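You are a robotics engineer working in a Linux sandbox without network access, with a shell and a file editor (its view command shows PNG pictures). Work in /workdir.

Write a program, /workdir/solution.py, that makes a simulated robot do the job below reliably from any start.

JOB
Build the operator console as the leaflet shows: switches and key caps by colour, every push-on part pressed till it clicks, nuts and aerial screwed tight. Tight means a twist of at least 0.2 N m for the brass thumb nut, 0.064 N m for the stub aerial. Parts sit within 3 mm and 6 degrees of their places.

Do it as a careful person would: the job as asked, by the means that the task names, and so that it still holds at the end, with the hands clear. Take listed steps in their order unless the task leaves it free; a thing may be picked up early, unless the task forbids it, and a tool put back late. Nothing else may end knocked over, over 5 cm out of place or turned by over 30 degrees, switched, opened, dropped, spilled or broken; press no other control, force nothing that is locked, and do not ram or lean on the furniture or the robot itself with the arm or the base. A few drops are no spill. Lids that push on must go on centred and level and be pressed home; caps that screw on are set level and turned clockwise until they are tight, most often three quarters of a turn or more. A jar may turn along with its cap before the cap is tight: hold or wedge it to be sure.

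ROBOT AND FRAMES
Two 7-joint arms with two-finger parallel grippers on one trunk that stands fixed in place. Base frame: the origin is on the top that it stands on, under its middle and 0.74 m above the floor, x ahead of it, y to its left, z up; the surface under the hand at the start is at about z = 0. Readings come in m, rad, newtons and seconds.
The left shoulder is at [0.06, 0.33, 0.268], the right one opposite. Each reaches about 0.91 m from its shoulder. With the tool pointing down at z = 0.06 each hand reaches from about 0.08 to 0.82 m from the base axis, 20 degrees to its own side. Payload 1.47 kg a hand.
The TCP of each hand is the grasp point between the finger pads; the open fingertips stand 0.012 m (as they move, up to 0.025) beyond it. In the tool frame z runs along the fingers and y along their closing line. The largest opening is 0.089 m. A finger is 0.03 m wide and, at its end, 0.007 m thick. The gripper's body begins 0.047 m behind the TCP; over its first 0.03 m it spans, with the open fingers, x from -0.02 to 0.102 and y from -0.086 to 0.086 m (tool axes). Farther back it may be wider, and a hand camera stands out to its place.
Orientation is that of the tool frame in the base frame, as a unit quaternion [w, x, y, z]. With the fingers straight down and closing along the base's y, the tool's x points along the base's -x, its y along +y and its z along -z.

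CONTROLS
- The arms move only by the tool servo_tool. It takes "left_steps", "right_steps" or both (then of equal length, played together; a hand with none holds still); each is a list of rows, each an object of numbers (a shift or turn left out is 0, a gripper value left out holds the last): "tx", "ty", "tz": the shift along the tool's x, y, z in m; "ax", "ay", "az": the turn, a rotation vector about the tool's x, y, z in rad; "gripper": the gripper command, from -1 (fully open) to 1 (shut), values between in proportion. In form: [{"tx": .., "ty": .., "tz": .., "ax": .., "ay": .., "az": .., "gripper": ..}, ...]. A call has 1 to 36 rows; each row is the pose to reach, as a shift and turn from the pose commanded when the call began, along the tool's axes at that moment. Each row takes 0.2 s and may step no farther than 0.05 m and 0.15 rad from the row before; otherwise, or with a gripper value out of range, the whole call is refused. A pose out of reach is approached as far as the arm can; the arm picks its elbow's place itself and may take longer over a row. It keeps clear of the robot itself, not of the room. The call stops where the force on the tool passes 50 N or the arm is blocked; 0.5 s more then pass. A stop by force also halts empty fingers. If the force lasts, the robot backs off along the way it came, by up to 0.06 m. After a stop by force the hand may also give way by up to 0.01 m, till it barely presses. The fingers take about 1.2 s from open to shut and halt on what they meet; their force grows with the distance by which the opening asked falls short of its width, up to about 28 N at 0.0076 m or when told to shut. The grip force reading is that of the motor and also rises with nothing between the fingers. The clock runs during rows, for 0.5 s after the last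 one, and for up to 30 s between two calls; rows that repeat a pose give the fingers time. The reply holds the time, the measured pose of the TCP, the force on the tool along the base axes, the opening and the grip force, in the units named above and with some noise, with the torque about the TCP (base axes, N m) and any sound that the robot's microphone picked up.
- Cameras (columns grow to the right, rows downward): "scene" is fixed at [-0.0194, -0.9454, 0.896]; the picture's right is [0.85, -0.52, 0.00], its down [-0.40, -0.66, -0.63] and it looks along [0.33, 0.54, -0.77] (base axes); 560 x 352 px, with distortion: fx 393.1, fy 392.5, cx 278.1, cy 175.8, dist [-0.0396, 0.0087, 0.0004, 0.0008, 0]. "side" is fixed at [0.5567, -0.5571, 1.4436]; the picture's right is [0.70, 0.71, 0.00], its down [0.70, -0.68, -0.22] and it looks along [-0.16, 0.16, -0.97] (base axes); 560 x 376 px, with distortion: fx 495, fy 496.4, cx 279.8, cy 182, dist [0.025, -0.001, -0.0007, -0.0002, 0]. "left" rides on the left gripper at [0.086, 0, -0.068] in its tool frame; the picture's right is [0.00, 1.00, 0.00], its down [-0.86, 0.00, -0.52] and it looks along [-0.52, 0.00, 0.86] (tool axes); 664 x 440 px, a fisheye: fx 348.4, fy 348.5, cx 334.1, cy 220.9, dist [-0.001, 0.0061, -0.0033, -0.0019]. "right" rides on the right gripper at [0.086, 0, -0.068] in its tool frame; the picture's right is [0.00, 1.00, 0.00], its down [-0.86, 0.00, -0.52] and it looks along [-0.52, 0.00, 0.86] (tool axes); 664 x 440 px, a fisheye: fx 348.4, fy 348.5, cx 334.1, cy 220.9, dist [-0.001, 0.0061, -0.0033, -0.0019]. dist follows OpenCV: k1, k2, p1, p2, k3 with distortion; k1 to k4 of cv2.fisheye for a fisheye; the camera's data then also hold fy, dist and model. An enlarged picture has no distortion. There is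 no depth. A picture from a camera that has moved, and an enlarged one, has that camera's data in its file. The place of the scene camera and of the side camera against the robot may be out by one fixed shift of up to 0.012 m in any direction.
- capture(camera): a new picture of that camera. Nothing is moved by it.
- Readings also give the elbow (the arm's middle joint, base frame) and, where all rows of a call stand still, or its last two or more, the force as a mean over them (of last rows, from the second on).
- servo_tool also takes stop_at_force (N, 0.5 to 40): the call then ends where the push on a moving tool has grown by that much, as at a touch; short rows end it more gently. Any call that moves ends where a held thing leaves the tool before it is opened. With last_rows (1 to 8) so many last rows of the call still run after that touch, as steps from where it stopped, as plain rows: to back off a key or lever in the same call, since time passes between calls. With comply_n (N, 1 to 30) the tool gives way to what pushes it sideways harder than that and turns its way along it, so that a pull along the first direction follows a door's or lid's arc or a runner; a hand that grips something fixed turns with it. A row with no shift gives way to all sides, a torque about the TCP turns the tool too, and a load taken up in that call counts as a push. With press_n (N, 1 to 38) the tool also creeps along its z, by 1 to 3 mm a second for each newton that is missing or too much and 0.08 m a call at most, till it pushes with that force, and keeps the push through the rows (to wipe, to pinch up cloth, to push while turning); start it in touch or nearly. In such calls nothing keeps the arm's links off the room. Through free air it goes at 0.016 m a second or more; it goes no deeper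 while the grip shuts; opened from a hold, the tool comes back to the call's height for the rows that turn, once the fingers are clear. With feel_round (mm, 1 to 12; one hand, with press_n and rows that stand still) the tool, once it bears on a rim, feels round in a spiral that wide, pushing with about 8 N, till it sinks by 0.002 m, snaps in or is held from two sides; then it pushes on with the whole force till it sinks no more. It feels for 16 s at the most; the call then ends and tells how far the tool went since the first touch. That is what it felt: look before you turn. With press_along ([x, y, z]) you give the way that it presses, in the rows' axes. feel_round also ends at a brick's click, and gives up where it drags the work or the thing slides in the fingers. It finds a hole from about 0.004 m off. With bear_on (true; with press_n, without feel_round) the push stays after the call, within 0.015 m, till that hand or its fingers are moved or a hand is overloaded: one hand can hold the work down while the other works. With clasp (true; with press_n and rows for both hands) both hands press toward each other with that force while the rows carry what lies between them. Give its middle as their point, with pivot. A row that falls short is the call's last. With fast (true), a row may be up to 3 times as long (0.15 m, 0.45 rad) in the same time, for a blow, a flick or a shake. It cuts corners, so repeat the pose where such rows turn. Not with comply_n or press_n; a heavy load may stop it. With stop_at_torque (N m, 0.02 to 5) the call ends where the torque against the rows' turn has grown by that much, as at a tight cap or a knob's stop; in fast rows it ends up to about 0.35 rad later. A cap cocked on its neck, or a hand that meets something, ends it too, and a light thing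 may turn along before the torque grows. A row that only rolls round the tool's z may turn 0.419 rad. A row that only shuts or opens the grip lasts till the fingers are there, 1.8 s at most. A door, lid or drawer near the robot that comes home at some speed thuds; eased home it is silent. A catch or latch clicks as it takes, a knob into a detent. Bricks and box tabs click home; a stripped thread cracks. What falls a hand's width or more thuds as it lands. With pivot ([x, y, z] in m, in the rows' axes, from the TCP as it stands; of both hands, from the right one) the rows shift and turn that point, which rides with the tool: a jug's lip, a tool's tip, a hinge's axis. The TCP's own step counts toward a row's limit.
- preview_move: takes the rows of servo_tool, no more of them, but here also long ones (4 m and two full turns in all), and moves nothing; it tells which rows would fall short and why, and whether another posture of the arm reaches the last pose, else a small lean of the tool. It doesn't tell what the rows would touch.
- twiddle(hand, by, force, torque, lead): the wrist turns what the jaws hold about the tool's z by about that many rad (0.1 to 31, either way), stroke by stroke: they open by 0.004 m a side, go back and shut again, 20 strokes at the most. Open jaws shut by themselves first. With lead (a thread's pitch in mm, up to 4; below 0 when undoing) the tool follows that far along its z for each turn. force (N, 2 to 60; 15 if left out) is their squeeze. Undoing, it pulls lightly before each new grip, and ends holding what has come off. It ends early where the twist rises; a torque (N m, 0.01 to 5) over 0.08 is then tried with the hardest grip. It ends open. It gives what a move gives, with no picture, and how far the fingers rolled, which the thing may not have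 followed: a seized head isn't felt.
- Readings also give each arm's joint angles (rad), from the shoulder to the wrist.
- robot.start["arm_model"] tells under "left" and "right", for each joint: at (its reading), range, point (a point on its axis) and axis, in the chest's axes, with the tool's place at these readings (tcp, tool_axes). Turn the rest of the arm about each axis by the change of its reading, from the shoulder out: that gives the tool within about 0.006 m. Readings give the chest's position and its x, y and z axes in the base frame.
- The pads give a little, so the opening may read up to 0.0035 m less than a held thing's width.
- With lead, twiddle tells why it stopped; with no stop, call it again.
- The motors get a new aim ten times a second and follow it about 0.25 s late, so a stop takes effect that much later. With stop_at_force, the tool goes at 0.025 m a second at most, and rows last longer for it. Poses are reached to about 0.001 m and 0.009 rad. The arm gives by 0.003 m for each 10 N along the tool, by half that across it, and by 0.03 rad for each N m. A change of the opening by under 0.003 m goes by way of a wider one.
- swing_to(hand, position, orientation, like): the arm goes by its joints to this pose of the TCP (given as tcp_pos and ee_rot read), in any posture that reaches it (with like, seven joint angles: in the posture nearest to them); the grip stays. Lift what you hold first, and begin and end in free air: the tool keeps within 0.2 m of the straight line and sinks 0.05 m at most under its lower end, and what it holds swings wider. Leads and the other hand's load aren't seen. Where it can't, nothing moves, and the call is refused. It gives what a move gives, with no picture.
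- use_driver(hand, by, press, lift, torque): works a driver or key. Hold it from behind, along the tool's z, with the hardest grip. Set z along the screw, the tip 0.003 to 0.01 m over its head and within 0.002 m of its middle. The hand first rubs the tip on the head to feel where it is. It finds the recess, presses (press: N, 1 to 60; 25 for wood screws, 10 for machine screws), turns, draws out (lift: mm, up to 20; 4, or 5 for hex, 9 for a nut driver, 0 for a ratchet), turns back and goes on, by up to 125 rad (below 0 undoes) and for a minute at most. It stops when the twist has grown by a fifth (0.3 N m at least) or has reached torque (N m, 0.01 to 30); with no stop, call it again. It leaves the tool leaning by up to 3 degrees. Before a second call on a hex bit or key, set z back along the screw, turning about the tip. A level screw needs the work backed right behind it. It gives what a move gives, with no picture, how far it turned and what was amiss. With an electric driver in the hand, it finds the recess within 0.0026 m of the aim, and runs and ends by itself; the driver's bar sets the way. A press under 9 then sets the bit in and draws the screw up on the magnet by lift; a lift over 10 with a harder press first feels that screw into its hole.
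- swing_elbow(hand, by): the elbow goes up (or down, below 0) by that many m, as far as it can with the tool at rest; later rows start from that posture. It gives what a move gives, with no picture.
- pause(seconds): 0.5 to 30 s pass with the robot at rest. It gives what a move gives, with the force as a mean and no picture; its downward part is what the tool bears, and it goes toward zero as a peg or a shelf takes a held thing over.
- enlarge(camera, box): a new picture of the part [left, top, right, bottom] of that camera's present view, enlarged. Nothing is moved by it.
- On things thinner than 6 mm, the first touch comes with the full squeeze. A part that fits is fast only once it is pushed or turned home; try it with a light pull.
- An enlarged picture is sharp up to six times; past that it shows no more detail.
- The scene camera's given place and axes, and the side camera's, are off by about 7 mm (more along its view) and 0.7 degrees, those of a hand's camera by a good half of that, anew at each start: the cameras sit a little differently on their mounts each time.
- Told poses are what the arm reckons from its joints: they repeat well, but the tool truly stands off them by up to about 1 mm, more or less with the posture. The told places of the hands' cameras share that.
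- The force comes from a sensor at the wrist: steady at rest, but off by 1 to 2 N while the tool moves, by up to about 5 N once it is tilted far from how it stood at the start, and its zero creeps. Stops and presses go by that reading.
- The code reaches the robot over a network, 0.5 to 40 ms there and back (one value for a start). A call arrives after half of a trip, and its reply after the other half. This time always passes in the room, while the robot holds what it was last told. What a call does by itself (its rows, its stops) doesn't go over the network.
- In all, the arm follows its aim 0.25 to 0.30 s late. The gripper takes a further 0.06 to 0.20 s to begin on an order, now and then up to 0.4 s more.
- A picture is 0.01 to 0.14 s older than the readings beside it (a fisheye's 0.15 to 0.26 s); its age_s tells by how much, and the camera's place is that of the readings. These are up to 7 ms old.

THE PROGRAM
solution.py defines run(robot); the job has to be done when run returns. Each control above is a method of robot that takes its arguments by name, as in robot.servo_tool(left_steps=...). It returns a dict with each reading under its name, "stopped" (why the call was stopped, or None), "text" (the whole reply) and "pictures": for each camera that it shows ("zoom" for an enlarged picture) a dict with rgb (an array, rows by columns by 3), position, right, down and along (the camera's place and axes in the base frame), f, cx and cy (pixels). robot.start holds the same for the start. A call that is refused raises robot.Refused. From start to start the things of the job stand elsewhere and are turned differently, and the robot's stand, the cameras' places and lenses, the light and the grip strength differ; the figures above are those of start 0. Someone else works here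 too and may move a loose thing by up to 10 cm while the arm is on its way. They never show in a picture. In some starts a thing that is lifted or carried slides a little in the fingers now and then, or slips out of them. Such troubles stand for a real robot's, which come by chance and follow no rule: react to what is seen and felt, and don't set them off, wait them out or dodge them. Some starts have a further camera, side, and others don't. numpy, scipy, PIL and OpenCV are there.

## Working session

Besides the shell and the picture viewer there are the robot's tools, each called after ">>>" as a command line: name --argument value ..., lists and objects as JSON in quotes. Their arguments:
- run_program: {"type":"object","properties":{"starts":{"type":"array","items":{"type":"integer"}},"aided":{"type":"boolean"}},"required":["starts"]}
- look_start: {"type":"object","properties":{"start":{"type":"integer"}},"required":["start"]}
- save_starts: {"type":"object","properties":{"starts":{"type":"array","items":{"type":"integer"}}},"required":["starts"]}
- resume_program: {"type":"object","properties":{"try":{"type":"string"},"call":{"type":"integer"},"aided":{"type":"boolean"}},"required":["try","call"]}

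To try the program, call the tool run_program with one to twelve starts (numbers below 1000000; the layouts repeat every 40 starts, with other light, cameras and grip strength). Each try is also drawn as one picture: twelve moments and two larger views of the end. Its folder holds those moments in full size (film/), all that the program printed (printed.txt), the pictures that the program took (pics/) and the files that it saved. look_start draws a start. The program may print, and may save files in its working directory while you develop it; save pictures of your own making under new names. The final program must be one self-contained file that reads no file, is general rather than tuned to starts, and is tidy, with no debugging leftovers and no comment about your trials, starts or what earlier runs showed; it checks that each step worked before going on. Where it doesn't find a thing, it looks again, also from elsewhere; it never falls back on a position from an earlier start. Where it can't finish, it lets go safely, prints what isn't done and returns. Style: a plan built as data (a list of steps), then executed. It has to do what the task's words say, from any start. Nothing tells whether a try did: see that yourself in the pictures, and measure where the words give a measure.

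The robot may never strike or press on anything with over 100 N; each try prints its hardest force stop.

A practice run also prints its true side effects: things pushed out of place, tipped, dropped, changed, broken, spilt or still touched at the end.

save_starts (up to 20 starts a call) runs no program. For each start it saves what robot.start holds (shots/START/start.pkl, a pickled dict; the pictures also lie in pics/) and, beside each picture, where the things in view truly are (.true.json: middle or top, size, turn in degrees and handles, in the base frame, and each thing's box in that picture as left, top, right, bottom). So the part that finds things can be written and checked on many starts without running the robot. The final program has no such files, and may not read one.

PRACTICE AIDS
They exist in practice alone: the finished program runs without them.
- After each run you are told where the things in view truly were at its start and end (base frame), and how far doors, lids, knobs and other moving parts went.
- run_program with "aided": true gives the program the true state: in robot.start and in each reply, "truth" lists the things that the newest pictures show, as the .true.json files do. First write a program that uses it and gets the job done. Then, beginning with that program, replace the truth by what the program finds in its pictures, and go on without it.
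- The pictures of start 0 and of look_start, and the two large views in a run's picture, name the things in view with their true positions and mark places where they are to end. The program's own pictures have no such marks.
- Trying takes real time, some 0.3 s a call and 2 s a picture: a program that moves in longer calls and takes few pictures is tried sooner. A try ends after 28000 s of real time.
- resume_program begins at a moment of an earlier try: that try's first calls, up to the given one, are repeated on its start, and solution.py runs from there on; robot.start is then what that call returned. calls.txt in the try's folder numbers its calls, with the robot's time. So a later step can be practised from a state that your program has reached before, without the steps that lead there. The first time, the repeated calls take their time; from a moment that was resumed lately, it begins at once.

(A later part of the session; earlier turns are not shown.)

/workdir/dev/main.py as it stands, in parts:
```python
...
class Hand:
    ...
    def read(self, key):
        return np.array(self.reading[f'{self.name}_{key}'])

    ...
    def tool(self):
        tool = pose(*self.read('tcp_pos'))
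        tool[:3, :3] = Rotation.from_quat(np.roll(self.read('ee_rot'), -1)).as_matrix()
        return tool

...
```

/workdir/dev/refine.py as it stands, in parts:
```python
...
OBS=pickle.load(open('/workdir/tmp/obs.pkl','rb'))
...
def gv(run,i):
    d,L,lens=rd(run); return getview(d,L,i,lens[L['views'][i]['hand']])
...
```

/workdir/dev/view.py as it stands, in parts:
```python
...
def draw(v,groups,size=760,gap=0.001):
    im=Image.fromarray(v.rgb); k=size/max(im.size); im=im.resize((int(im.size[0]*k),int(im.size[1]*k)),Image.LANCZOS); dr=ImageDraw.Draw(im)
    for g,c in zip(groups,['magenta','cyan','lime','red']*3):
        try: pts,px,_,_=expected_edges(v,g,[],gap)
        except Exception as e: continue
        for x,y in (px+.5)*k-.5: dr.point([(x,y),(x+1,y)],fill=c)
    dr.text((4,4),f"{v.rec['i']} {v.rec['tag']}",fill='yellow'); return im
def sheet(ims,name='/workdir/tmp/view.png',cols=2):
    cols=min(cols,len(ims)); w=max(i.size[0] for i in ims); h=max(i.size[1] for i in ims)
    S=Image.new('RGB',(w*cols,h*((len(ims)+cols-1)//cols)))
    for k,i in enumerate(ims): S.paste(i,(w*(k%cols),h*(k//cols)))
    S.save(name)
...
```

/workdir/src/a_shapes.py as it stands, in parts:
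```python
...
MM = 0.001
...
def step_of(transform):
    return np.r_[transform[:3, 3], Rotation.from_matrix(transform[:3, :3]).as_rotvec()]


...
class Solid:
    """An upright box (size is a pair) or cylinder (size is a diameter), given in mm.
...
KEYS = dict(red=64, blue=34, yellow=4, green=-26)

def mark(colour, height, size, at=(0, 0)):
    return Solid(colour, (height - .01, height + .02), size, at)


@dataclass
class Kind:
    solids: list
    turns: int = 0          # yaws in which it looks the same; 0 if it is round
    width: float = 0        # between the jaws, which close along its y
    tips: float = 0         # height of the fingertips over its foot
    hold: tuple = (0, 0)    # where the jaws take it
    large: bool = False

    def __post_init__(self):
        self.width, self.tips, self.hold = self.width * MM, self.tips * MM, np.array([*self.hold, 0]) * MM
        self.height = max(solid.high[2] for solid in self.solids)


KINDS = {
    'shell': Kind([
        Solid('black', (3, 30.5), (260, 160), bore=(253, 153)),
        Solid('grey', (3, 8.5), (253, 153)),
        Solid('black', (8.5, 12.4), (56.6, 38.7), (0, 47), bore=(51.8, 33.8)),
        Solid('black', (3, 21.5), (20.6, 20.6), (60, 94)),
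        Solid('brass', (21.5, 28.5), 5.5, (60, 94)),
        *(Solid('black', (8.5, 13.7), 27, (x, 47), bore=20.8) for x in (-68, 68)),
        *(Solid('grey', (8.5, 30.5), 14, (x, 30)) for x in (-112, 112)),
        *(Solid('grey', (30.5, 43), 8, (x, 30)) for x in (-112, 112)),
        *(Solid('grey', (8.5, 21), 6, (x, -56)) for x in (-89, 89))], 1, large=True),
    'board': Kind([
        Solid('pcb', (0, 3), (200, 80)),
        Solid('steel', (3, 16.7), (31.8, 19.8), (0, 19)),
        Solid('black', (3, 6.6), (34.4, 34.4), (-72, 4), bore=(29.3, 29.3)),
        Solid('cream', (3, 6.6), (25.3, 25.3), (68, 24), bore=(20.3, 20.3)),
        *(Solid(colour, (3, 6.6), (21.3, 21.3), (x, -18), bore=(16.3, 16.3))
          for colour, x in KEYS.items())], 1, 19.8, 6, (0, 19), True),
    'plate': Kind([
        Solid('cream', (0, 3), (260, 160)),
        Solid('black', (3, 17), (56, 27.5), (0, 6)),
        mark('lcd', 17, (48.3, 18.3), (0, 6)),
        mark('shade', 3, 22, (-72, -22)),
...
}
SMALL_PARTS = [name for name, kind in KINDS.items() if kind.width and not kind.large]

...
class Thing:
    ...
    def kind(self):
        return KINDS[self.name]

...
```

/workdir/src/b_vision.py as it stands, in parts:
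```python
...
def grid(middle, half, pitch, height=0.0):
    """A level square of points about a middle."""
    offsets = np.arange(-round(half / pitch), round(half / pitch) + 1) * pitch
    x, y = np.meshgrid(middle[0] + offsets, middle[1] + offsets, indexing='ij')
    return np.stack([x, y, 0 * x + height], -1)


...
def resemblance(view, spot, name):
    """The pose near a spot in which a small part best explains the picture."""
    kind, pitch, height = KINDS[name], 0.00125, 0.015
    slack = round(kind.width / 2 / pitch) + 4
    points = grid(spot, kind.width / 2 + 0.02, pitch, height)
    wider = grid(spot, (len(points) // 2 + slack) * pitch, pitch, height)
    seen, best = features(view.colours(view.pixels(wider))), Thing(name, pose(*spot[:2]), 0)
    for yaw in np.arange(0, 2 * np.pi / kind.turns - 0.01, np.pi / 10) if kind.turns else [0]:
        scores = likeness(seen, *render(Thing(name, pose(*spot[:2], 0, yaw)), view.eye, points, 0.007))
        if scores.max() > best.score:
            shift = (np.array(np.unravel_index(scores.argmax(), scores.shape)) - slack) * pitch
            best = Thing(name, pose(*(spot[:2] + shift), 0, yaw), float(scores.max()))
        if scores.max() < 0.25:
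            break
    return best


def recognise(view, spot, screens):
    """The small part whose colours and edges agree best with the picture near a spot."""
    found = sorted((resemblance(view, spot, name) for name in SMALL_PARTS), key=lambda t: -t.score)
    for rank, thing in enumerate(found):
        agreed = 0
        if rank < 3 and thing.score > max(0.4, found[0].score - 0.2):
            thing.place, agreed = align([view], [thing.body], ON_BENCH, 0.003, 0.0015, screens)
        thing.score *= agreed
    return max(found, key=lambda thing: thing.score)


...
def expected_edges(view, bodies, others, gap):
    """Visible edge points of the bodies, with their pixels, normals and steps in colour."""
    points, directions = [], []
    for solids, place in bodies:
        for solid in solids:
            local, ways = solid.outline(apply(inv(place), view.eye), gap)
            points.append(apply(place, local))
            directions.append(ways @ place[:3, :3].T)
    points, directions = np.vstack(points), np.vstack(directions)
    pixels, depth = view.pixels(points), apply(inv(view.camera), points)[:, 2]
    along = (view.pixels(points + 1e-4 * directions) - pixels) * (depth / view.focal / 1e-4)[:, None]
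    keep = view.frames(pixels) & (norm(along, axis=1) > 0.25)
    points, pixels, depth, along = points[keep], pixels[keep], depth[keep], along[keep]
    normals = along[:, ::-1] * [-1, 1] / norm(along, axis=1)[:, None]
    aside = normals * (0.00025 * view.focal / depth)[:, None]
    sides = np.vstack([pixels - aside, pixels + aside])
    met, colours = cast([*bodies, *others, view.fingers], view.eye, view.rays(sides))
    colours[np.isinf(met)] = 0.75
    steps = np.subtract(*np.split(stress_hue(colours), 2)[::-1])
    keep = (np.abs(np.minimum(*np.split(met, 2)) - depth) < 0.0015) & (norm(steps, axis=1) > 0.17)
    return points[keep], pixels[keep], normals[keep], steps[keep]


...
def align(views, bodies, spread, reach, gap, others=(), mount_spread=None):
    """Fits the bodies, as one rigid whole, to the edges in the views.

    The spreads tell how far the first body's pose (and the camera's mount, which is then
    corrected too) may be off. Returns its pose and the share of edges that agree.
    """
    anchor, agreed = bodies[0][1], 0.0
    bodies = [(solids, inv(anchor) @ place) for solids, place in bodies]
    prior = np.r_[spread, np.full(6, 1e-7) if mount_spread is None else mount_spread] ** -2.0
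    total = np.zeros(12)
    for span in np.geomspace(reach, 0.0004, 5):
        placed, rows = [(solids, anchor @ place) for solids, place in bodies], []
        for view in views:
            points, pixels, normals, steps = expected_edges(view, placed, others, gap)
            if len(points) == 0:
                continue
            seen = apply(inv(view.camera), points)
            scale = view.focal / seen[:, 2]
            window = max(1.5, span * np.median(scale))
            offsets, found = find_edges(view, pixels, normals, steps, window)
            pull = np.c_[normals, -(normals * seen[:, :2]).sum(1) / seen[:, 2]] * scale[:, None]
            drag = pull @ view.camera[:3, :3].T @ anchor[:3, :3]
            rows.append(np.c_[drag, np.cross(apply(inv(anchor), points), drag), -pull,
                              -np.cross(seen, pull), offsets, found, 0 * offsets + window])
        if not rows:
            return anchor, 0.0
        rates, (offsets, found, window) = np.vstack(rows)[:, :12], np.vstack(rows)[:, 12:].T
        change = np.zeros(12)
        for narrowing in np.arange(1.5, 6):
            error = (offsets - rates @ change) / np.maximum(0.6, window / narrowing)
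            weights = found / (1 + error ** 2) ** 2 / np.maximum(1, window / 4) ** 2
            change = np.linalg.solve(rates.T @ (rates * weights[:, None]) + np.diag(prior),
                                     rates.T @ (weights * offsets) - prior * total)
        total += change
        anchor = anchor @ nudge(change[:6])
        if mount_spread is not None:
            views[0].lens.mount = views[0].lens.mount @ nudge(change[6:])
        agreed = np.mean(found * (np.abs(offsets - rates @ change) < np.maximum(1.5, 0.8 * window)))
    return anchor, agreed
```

```bash
cd /workdir; cp -r src tmp/src_015; python3 - <<'E'
p='src/a_shapes.py'; s=open(p).read()
a=s.index("def mark("); b=s.index("SMALL_PARTS =")
s=s[:a]+'''def mark(colour, height, size, at=(0, 0)):
    return Solid(colour, (height - .01, height + .02), size, at)


def chamfered(colour, heights, size, at=(0, 0), chamfer=1):
    low, high = heights
    return [Solid(colour, (low, high - chamfer), size, at),
            Solid(colour, (high - chamfer, high), size, at, top=size - 2 * chamfer)]


@dataclass
class Kind:
    solids: list
    turns: int = 0          # yaws in which it looks the same; 0 if it is round
    widths: tuple = ()      # between jaws that close along its y and, if they may, its x
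    tips: float = 0         # height of the fingertips over its foot
    hold: tuple = (0, 0)    # where the jaws take it
    large: bool = False

    def __post_init__(self):
        self.widths, self.tips = np.array(self.widths, ndmin=1) * MM, self.tips * MM
        self.hold = np.array([*self.hold, 0]) * MM
        self.height = max(solid.high[2] for solid in self.solids)


KINDS = {
    'shell': Kind([
        Solid('black', (3, 30.7), (259.8, 159.8), bore=(252.3, 152.3)),
        Solid('grey', (3, 8.6), (252.3, 152.3)),
        Solid('black', (8.6, 12.8), (56.5, 38.5), (0, 47), bore=(51.7, 33.7)),
        Solid('black', (3, 22), (20.8, 20.8), (60, 94)),
        *chamfered('brass', (22, 28.3), 5.8, (60, 94)),
        *(Solid('black', (8.6, 13.9), 27.1, (x, 47), bore=20.6) for x in (-68, 68)),
        *(Solid('grey', (8.6, 30.7), 14.1, (x, 30)) for x in (-112, 112)),
        *(solid for x in (-112, 112) for solid in chamfered('grey', (30.7, 42.7), 8.4, (x, 30))),
        *(solid for x in (-89, 89) for solid in chamfered('grey', (8.6, 21), 6, (x, -56)))],
        1, large=True),
    'board': Kind([
        Solid('pcb', (0, 3), (199.7, 79.6)),
        Solid('steel', (3, 16.3), (31.9, 19.8), (0, 19)),
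        Solid('black', (3, 6.6), (34.1, 34.1), (-72, 4), bore=(29.2, 29.2)),
        Solid('cream', (3, 6.6), (25.2, 25.2), (68, 24), bore=(20.4, 20.4)),
        *(Solid(colour, (3, 6.6), (21.1, 21.1), (x, -18), bore=(16.3, 16.3))
          for colour, x in KEYS.items())], 1, 20, 6, (0, 19), True),
    'plate': Kind([
        Solid('cream', (0, 3), (260, 160)),
        Solid('black', (3, 17.4), (56.6, 27.2), (0, 6)),
        mark('lcd', 17.4, (48.2, 18.2), (0, 6)),
        mark('shade', 3, 22.1, (-72, -22)),
        mark('shade', 3, 14.1, (68, -2)),
        *(mark('shade', 3, 10.1, (x, 30)) for x in (-112, 112)),
        *(mark('shade', 3, 13.1, (x, -44)) for x in KEYS.values())], 1, 28, 6, (0, 6), True),
    'leaflet': Kind([Solid('white', (0, 258), (422, 194), top=(422, 44), lean=75)], 1, large=True),
    'ball': Kind([Solid('shade', (0, 25), 70, top=92), Solid('felt', (25, 58), 66, top=56),
                  Solid('felt', (58, 74), 56, top=20)], large=True),
    'clutter': Kind([Solid('shade', (0, 40), 36)]),
    'motor': Kind([*chamfered('steel', (0, 18.6), 19.8, chamfer=0.85), Solid('brass', (18.6, 21.1), 12)],
                  0, 20, 7),
    'battery': Kind([Solid('blue', (0, 19.3), (31.2, 49.6)), mark('white', 19.3, (22.2, 40.1))],
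                    2, (50, 32), 6.5),
    'encoder': Kind([Solid('cream', (0, 15.5), (19, 19)), *chamfered('steel', (15.5, 32.9), 6)],
                    4, (19, 19), 6),
    'joystick': Kind([Solid('black', (0, 15.6), (27.7, 27.7)), Solid('steel', (15.6, 16.9), 22.2, top=7.9),
                      *chamfered('steel', (16.9, 35.7), 7.9)], 4, (28, 28), 6),
    'nut': Kind([Solid('brass', (0, 5), 18), Solid('brass', (5, 16.1), 25), mark('black', 16.1, 8.7)],
                0, 25.6, 5),
    'knob': Kind(chamfered('orange', (0, 16.3), 28, chamfer=0.85), 0, 28, 4),
    'grip': Kind([Solid('black', (0, 14), 17.8), Solid('black', (14, 16.3), 17.8, top=25),
                  Solid('black', (16.3, 30.8), 25), Solid('black', (30.8, 35.1), 25, top=21.1)], 0, 25, 16),
    'aerial': Kind([Solid('black', (0, 17), 18.5), Solid('black', (17, 45), 15.8, top=14.2),
                    Solid('black', (45, 49.4), 14.2, top=11)], 0, 18, 18),
    **{f'{colour} switch': Kind([Solid(colour, (0, 15.4), (14.9, 14.9)), *chamfered('white', (15.4, 30.8), 6)],
                                4, (15, 15), 6) for colour in KEYS},
    **{f'{colour} cap': Kind([Solid(colour, (0, 10.8), 20), Solid(colour, (10.8, 13), 20, top=18.2)],
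                             0, 20, 3) for colour in KEYS},
}
'''+s[b:]
s=s.replace("if kind.width and not kind.large]","if kind.tips and not kind.large]")
open(p,'w').write(s)

p='src/b_vision.py'; s=open(p).read()
s=s.replace("slack = round(kind.width / 2 / pitch) + 4","slack = round(kind.widths[0] / 2 / pitch) + 4")
s=s.replace("points = grid(spot, kind.width / 2 + 0.02, pitch, height)","points = grid(spot, kind.widths[0] / 2 + 0.02, pitch, height)")
s=s.replace("def recognise(view, spot, screens):","def recognise(view, spot, screens, names=SMALL_PARTS):").replace("for name in SMALL_PARTS), key","for name in names), key")
s=s.replace("thing.score > max(0.4, found[0].score - 0.2)","thing.score > max(0.35, found[0].score - 0.2)")
s=s.replace("""- depth) < 0.0015) &""","""- depth) < 0.004) &""")
s=s.replace("np.geomspace(reach, 0.0004, 5)","np.geomspace(reach, 0.0006, 5)")
s=s.replace("""-np.cross(seen, pull), offsets, found, 0 * offsets + window])""","""-np.cross(seen, pull), offsets, found, 0 * offsets + window,
                              min(1, 100 / len(points)) / (1 + (0.0002 * scale) ** 2)])""")
s=s.replace("rates, (offsets, found, window) = np","rates, (offsets, found, window, trust) = np")
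s=s.replace("weights = found / (1 + error ** 2) ** 2 / np.maximum(1, window / 4) ** 2","weights = trust * found / (1 + error ** 2) ** 2")
s=s.replace("/ np.maximum(0.6, window / narrowing)","/ np.maximum(0.6, window / narrowing)")
open(p,'w').write(s)
E
cd dev; cat > t_close.py <<'E'
from refine import *
from collections import defaultdict
R=defaultdict(list)
extra=[('015_start0',21,'motor'),('015_start0',26,'motor'),('015_start0',71,'knob'),('015_start3',22,'motor'),('015_start10',37,'encoder'),('015_start0',24,'motor'),('015_start0',74,'knob')]
for run,i,name in [(o[0],o[1],o[3]) for o in OBS if o[2]=='bench' and not KINDS[o[3]].large]+extra:
    v=gv(run,i); p=v.rec['point']; r=resemblance(v,p,name); t=recognise(v,p,[],[name]); a=recognise(v,p,[]) 
    R[name.split()[-1]+('*' if (run,i,name) in extra else '')].append(f"{r.score:.2f}>{t.score:.2f}"+('' if a.name==name else f'!{a.name}{a.score:.2f}'))
for k,v in R.items(): print(k,*v)
E
cat > t_rel.py <<'E'
# relative measurement: seated part against its host ('after' views) and held part ('held' views)
from refine import *
from collections import defaultdict
import copy
SEAT={'motor':8.6,'battery':8.6,'board':10.3,'encoder':13.3,'joystick':13.3,'switch':13.3,'plate':30.8,'nut':33.8,'cap':37.7,'knob':37.3,'grip':39,'aerial':22,'shell':0}
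def fix(n,p): p=p.copy(); p[2,3]=SEAT[n.split()[-1]]*MM; return p
R=defaultdict(list)
for run,i,tag,name,place,occ in OBS:
    if tag!=sys.argv[1] or name=='plate': continue
    v=gv(run,i); v.lens=copy.copy(v.lens); base=v.lens.mount
    occ=[(n,fix(n,p)) for n,p in occ]; place=fix(name,place) if tag=='after' else place
    own=(KINDS[name].solids,place); deck=[k for k,(n,p) in enumerate(occ) if KINDS[n].large][-1]; B=[(KINDS[n].solids,p) for n,p in occ]
    pl,ag=align([v],[B[deck]],[.01,.01,1e-5,1e-5,1e-5,.03],0.004,0.002,B[:deck]+B[deck+1:]+[own],[.001]*3+[.004]*3)
    C=pl@inv(B[deck][1]); B=[(s,C@p) for s,p in B]; dz=(v.eye-(v.tool@base)[:3,3])[2]*1000
    if tag=='after': own=(own[0],C@place)
    k=name.split()[-1]; onto={'cap':name.split()[0]+' switch','knob':'encoder','grip':'joystick','nut':'shell','aerial':'shell'}.get(k); ex=''
    j=[j for j,(n,p) in enumerate(occ) if n==onto]
    if j and tag=='held':
        j=j[0]; q,a2=align([v],[B[j]],[.001,.001,1e-5,1e-5,1e-5,.002],0.002,0.0007,B[:j]+B[j+1:]+[own]); d=(q[:2,3]-B[j][1][:2,3])*1000; ex=f' o{a2:.1f}[{d[0]:.1f},{d[1]:.1f}]'
    q,a=align([v],[own],[.002,.001,1e-5,1e-5,1e-5,.02],0.003,0.003 if KINDS[name].large else 0.001,B); s=step_of(inv(own[1])@q)*1000
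    R[k].append(f"(h{ag:.1f} dz{dz:.1f}{ex} p{a:.1f} {s[0]:.1f},{s[1]:.1f})")
for k,v in R.items(): print(k,*v)
E
export OMP_NUM_THREADS=1; (timeout 500 python3 t_close.py > ../tmp/a.txt &  (timeout 250 python3 t_rel.py after; timeout 250 python3 t_rel.py held) > ../tmp/b.txt; wait); cat ../tmp/a.txt ../tmp/b.txt
```

```text
motor 0.67>0.55 0.71>0.56 0.79>0.58 0.77>0.59 0.71>0.59 0.68>0.39 0.77>0.66
encoder 0.51>0.43 0.67>0.58 0.43>0.34 0.60>0.54
joystick 0.80>0.73 0.76>0.63 0.86>0.76 0.77>0.73
switch 0.85>0.82 0.67>0.65 0.72>0.71 0.67>0.61 0.92>0.86 0.78>0.76 0.50>0.49 0.78>0.75 0.87>0.82 0.78>0.70 0.73>0.67 0.82>0.77 0.87>0.85 0.72>0.66 0.81>0.75 0.83>0.80
nut 0.86>0.78 0.67>0.63 0.52>0.49 0.56>0.53 0.90>0.87 0.87>0.86 0.88>0.81 0.86>0.80 0.85>0.84
cap 0.89>0.85 0.88>0.83 0.82>0.80 0.92>0.85 0.67>0.65 0.89>0.82 0.70>0.67 0.60>0.60 0.94>0.88 0.88>0.80 0.90>0.82 0.88>0.75 0.95>0.92 0.85>0.81 0.91>0.85 0.76>0.73
grip 0.81>0.81 0.78>0.78 0.81>0.81 0.82>0.82
aerial 0.81>0.81 0.81>0.81 0.86>0.86 0.86>0.86 0.86>0.86 0.89>0.89
battery 0.80>0.80 0.78>0.64 0.79>0.75 0.74>0.74
knob 0.82>0.71 0.93>0.76 0.91>0.74
motor* 0.41>0.34 0.29>0.00!grip0.07 0.74>0.43 0.01>0.00!battery0.00
knob* 0.84>0.68 0.63>0.20
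encoder* 0.42>0.36
board (h1.0 dz0.6 p0.9 0.8,0.3) (h0.7 dz-0.2 p0.9 0.1,0.8)
encoder (h0.9 dz0.2 p0.9 0.1,0.2) (h0.8 dz-0.4 p0.4 -2.5,0.5) (h1.0 dz-0.7 p0.9 0.1,0.1) (h1.0 dz0.2 p0.9 -0.0,0.2)
joystick (h0.9 dz0.4 p0.9 0.0,-0.2) (h0.8 dz0.0 p0.4 -1.1,2.7) (h1.0 dz-0.5 p0.9 0.1,-0.3) (h0.9 dz0.1 p0.9 -0.0,-0.0)
switch (h0.9 dz0.2 p0.9 0.0,-0.1) (h0.9 dz0.3 p0.9 0.0,-0.0) (h1.0 dz0.0 p0.9 0.0,-0.1) (h0.9 dz0.3 p0.9 0.0,-0.2) (h0.9 dz-0.4 p0.9 -0.1,0.0) (h0.9 dz-0.4 p0.8 0.1,-0.0) (h0.9 dz-0.3 p0.9 0.0,0.0) (h0.9 dz-0.6 p0.9 0.0,-0.1) (h1.0 dz-0.1 p0.9 0.1,-0.1) (h0.9 dz-0.3 p1.0 0.1,-0.0) (h0.8 dz-0.7 p0.9 0.1,-0.1) (h0.9 dz0.3 p0.2 -1.1,-0.0) (h0.9 dz0.0 p0.9 -0.0,-0.1) (h0.9 dz0.0 p0.9 0.1,-0.0) (h0.9 dz-0.0 p0.9 0.0,-0.1)
nut (h1.0 dz-0.0 p0.8 -0.2,-1.1) (h1.0 dz-0.0 p0.8 0.1,-0.6) (h1.0 dz-0.0 p0.7 0.7,-0.5) (h1.0 dz-0.0 p0.8 0.6,-0.4) (h1.0 dz-0.0 p0.8 -1.0,-0.7) (h0.7 dz-0.2 p0.8 -1.0,0.5) (h1.0 dz-0.0 p0.9 0.6,-1.0) (h1.0 dz0.0 p0.8 0.9,-0.9)
cap (h1.0 dz-0.3 p1.0 -0.1,-0.0) (h0.8 dz-0.0 p0.9 0.6,-0.2) (h0.8 dz0.0 p0.9 -0.2,-0.3) (h0.9 dz0.0 p0.9 -0.1,-0.3) (h1.0 dz-0.2 p0.9 -0.7,-0.1) (h1.0 dz-0.7 p0.9 0.6,-0.0) (h0.9 dz-0.4 p0.9 -0.8,0.0) (h1.0 dz-0.2 p1.0 -0.3,1.1) (h1.0 dz0.0 p0.6 -0.2,3.0) (h1.0 dz0.1 p0.9 0.2,-0.4) (h0.8 dz0.0 p0.9 0.1,-0.4) (h0.7 dz0.2 p0.8 -0.0,-0.3)
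grip (h0.8 dz-0.4 p1.0 0.5,-0.6) (h0.8 dz-0.3 p1.0 0.3,0.8) (h0.7 dz-0.6 p1.0 0.1,0.3) (h0.3 dz0.4 p1.0 -3.8,0.3)
motor (h0.7 dz-0.5 p0.9 -0.1,-0.1) (h0.8 dz0.1 p0.8 -0.0,-0.1) (h1.0 dz0.4 p1.0 -0.0,-0.1) (h0.9 dz0.4 p0.9 -0.1,-0.1)
battery (h0.7 dz-0.3 p0.9 3.5,0.1) (h0.9 dz-0.1 p1.0 3.7,0.5) (h0.9 dz0.2 p1.0 3.6,-0.3)
knob (h0.7 dz-0.5 p0.9 -0.3,-0.1) (h0.6 dz0.1 p0.9 -0.3,-1.8) (h0.4 dz0.2 p0.9 -0.5,-4.1)
aerial (h1.0 dz-0.0 p0.8 0.1,-0.1) (h0.9 dz-0.1 p1.0 -1.3,0.7) (h1.0 dz-0.1 p0.9 1.1,-2.7)
board (h1.0 dz1.2 p0.7 0.9,-0.8) (h0.8 dz0.3 p0.9 -1.8,-1.0) (h0.7 dz0.1 p0.7 -0.0,-0.1) (h0.8 dz0.6 p0.8 -0.5,-0.6)
encoder (h0.9 dz0.1 p0.7 0.1,0.3) (h0.9 dz0.1 p0.6 3.4,0.3) (h0.9 dz-0.1 p0.7 0.5,0.8) (h0.9 dz0.3 p0.7 0.6,-0.3)
joystick (h0.9 dz0.1 p0.8 0.3,0.3) (h0.9 dz-0.1 p0.7 1.8,0.4) (h0.9 dz-0.4 p0.8 -0.8,0.5) (h0.9 dz-0.0 p0.8 0.4,-0.3)
switch (h0.9 dz1.0 p0.4 1.6,0.4) (h0.9 dz0.1 p0.5 0.6,0.6) (h0.9 dz0.0 p0.4 0.5,-0.0) (h0.9 dz0.9 p0.5 1.4,0.7) (h0.9 dz0.3 p0.3 -0.1,0.0) (h0.9 dz-0.5 p0.3 -1.2,-0.1) (h0.9 dz-0.6 p0.4 -0.7,-0.8) (h0.9 dz-0.3 p0.4 -1.0,-0.6) (h1.0 dz-0.3 p0.5 0.3,0.9) (h0.9 dz-0.4 p0.5 0.1,0.6) (h0.9 dz0.1 p0.4 0.8,0.6) (h1.0 dz-0.1 p0.6 -0.3,-0.3) (h0.9 dz0.5 p0.4 -0.1,-0.1) (h0.9 dz0.1 p0.7 -0.9,-0.3) (h0.8 dz0.1 p0.6 0.3,-0.3)
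nut (h0.9 dz-0.3 o0.7[-0.4,0.1] p0.9 0.3,0.2) (h0.8 dz-0.3 o0.8[-0.1,0.0] p0.8 -0.5,0.2) (h0.9 dz-1.1 o0.6[-0.5,0.5] p0.8 -2.7,-0.5) (h0.9 dz-0.2 o0.3[-0.6,0.0] p0.9 0.9,0.2) (h0.6 dz-0.5 o0.5[0.2,1.3] p1.0 -0.3,0.5) (h0.8 dz-0.3 o0.6[0.6,1.0] p0.9 -1.9,0.4) (h0.9 dz-0.3 o0.6[-0.9,-1.0] p0.8 -0.5,0.5) (h0.9 dz0.4 o0.8[-1.0,-0.4] p0.9 -0.5,-0.3)
cap (h0.9 dz0.1 o0.9[-0.6,-0.2] p0.7 1.4,0.3) (h0.8 dz0.2 o0.7[-0.3,-0.0] p0.6 -0.5,0.2) (h0.9 dz-0.1 o0.9[-0.2,0.1] p0.5 0.8,0.1) (h0.9 dz-0.0 o0.9[-0.3,-0.2] p0.6 0.7,0.1) (h1.0 dz-0.5 o0.7[0.3,-0.4] p0.6 -1.1,-0.8) (h0.9 dz-0.4 o0.8[-0.1,0.2] p0.5 -1.2,-0.5) (h0.9 dz-0.7 o0.7[-0.0,0.0] p0.4 -1.5,-0.8) (h1.0 dz-0.6 o0.7[0.2,0.5] p0.5 -1.3,-0.9) (h1.0 dz-0.8 o0.9[-0.2,1.0] p0.7 -0.8,0.5) (h0.9 dz-0.3 o0.9[0.5,0.3] p0.8 -0.5,0.4) (h0.9 dz-0.2 o0.4[-0.6,-0.7] p0.8 -0.1,0.5) (h0.9 dz-0.3 o0.9[-0.6,0.3] p0.8 -0.7,0.5) (h0.9 dz-0.1 o0.3[-0.7,0.4] p0.6 0.2,-0.3) (h1.0 dz0.1 o0.9[-0.4,0.0] p0.5 -0.3,-0.4) (h0.8 dz0.1 o0.8[-0.3,-0.6] p0.6 -0.5,-0.5) (h0.9 dz0.0 o0.8[-0.2,-0.4] p0.6 -0.3,-0.5)
grip (h0.9 dz0.1 o0.8[-0.4,-0.3] p1.0 1.4,0.3) (h0.9 dz-1.0 o0.6[1.3,0.9] p0.9 -1.5,-0.8) (h1.0 dz-0.9 o0.6[0.1,0.2] p1.0 -0.5,0.2) (h1.0 dz-0.4 o0.8[-0.4,-0.5] p1.0 -0.2,-0.3)
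motor (h0.8 dz0.7 p0.8 3.5,0.3) (h0.9 dz-0.3 p0.7 -1.7,-0.0) (h0.8 dz-0.3 p0.9 0.3,0.6) (h0.9 dz0.6 p0.9 0.3,-0.3) (h0.9 dz0.3 p0.8 0.6,-0.3)
battery (h0.7 dz-0.2 p0.9 -1.0,-0.1) (h0.9 dz0.2 p0.9 -0.2,-0.6) (h1.0 dz0.3 p0.9 -0.6,-0.3)
knob (h0.8 dz-0.6 o0.6[-0.5,-0.1] p0.7 -1.2,-1.0) (h0.8 dz-0.2 o0.5[0.2,-0.7] p0.6 -0.2,0.5) (h0.7 dz-0.0 o0.7[1.5,-0.0] p0.5 -0.4,-0.4)
aerial (h0.9 dz0.0 o0.6[0.9,0.0] p0.8 -0.7,-0.5) (h1.0 dz-0.1 o0.9[0.3,1.4] p0.8 -0.0,0.7) (h0.9 dz-0.9 o0.9[-1.0,-0.4] p0.7 -0.9,-0.2)
```

```bash
cd /workdir/dev; python3 - <<'E'
from refine import *
ims=[]
for run,i,tag,name,place,occ in OBS:
    if name=='battery' and run=='015_start12':
        v=gv(run,i); own=(KINDS[name].solids,place); B=[(KINDS[n].solids,p) for n,p in occ]
        q,a=align([v],[own],[.002,.001,1e-5,1e-5,1e-5,.02],0.003,0.001,B); print(tag,a,step_of(inv(place)@q)*1000)
        v.rgb=(255*(v.rgb/255.)**.6).astype(np.uint8); ims.append(draw(v,[[(own[0],q)]]+([B] if B else []),600))
sheet(ims,cols=3)
E
```

```text
bench 1.0 [-0.5276 -0.3182 -0.0004  0.      0.      2.8091]
held 0.9104477611940298 [-0.8169 -0.2652 -0.0005  0.      0.     -0.3669]
after 0.9597156398104265 [ 1.3842 -0.4171 -0.0002  0.     -0.     -1.0413]
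```

View /workdir/tmp/view.png

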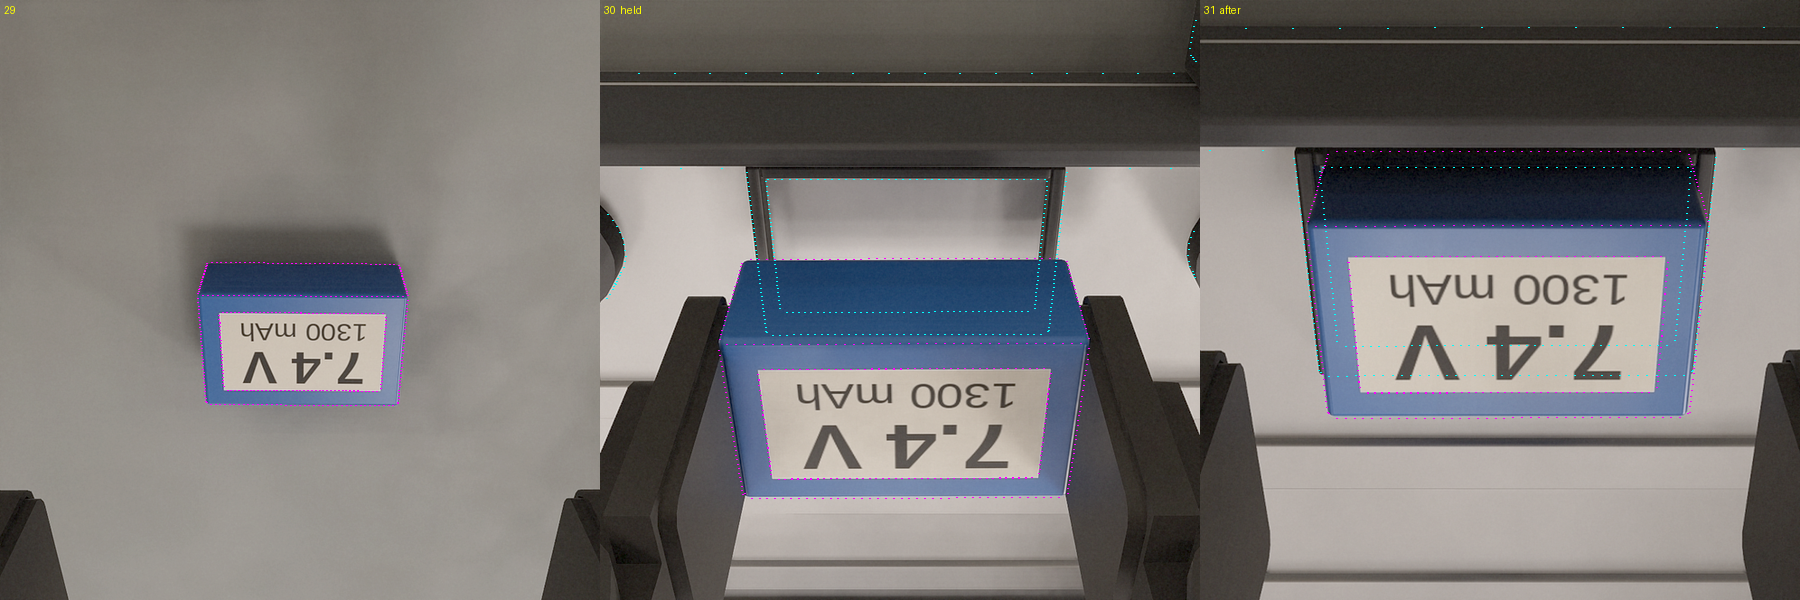

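```bash
cd /workdir; ls tmp | tr '\n' ' '; ls pics | head -20; for r in 003 004 005; do ls runs/${r}_start0/pics/*.png | xargs -n1 basename | tr '\n' ' '; echo; done
```

```text
a.png a.txt b.png b.txt bench0.pkl bench1.pkl bench10.pkl bench12.pkl bench16.pkl bench17.pkl bench18.pkl bench2.pkl bench26.pkl bench3.pkl bench34.pkl bench35.pkl bench8.pkl bench9.pkl c.png fit1.pkl m_right_0.png m_right_12.png m_right_24.png m_right_36.png m_scene_0.png m_scene_12.png m_scene_24.png m_scene_36.png m_side_0.png m_side_12.png m_side_24.png m_side_36.png o0.png o20.png obs.pkl ref_aerial.png ref_battery.png ref_board.png ref_cap.png ref_encoder.png ref_grip.png ref_joystick.png ref_knob.png ref_motor.png ref_nut.png ref_plate.png ref_shell.png ref_switch.png s0.txt s1.txt small.pkl src_015 view.png 000_left.png 000_right.png 000_scene.png 000_side.png 001_zoom.png 002_zoom.png 003_zoom.png 004_zoom.png 005_zoom.png 006_zoom.png 
000_left.png 000_right.png 000_scene.png 000_side.png 003_right.png 004_zoom.png 
000_left.png 000_right.png 000_scene.png 000_side.png 003_zoom.png 004_zoom.png 005_zoom.png 006_zoom.png 007_zoom.png 008_zoom.png 009_zoom.png 010_zoom.png 013_right.png 014_zoom.png 015_zoom.png 016_zoom.png 017_zoom.png 
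```

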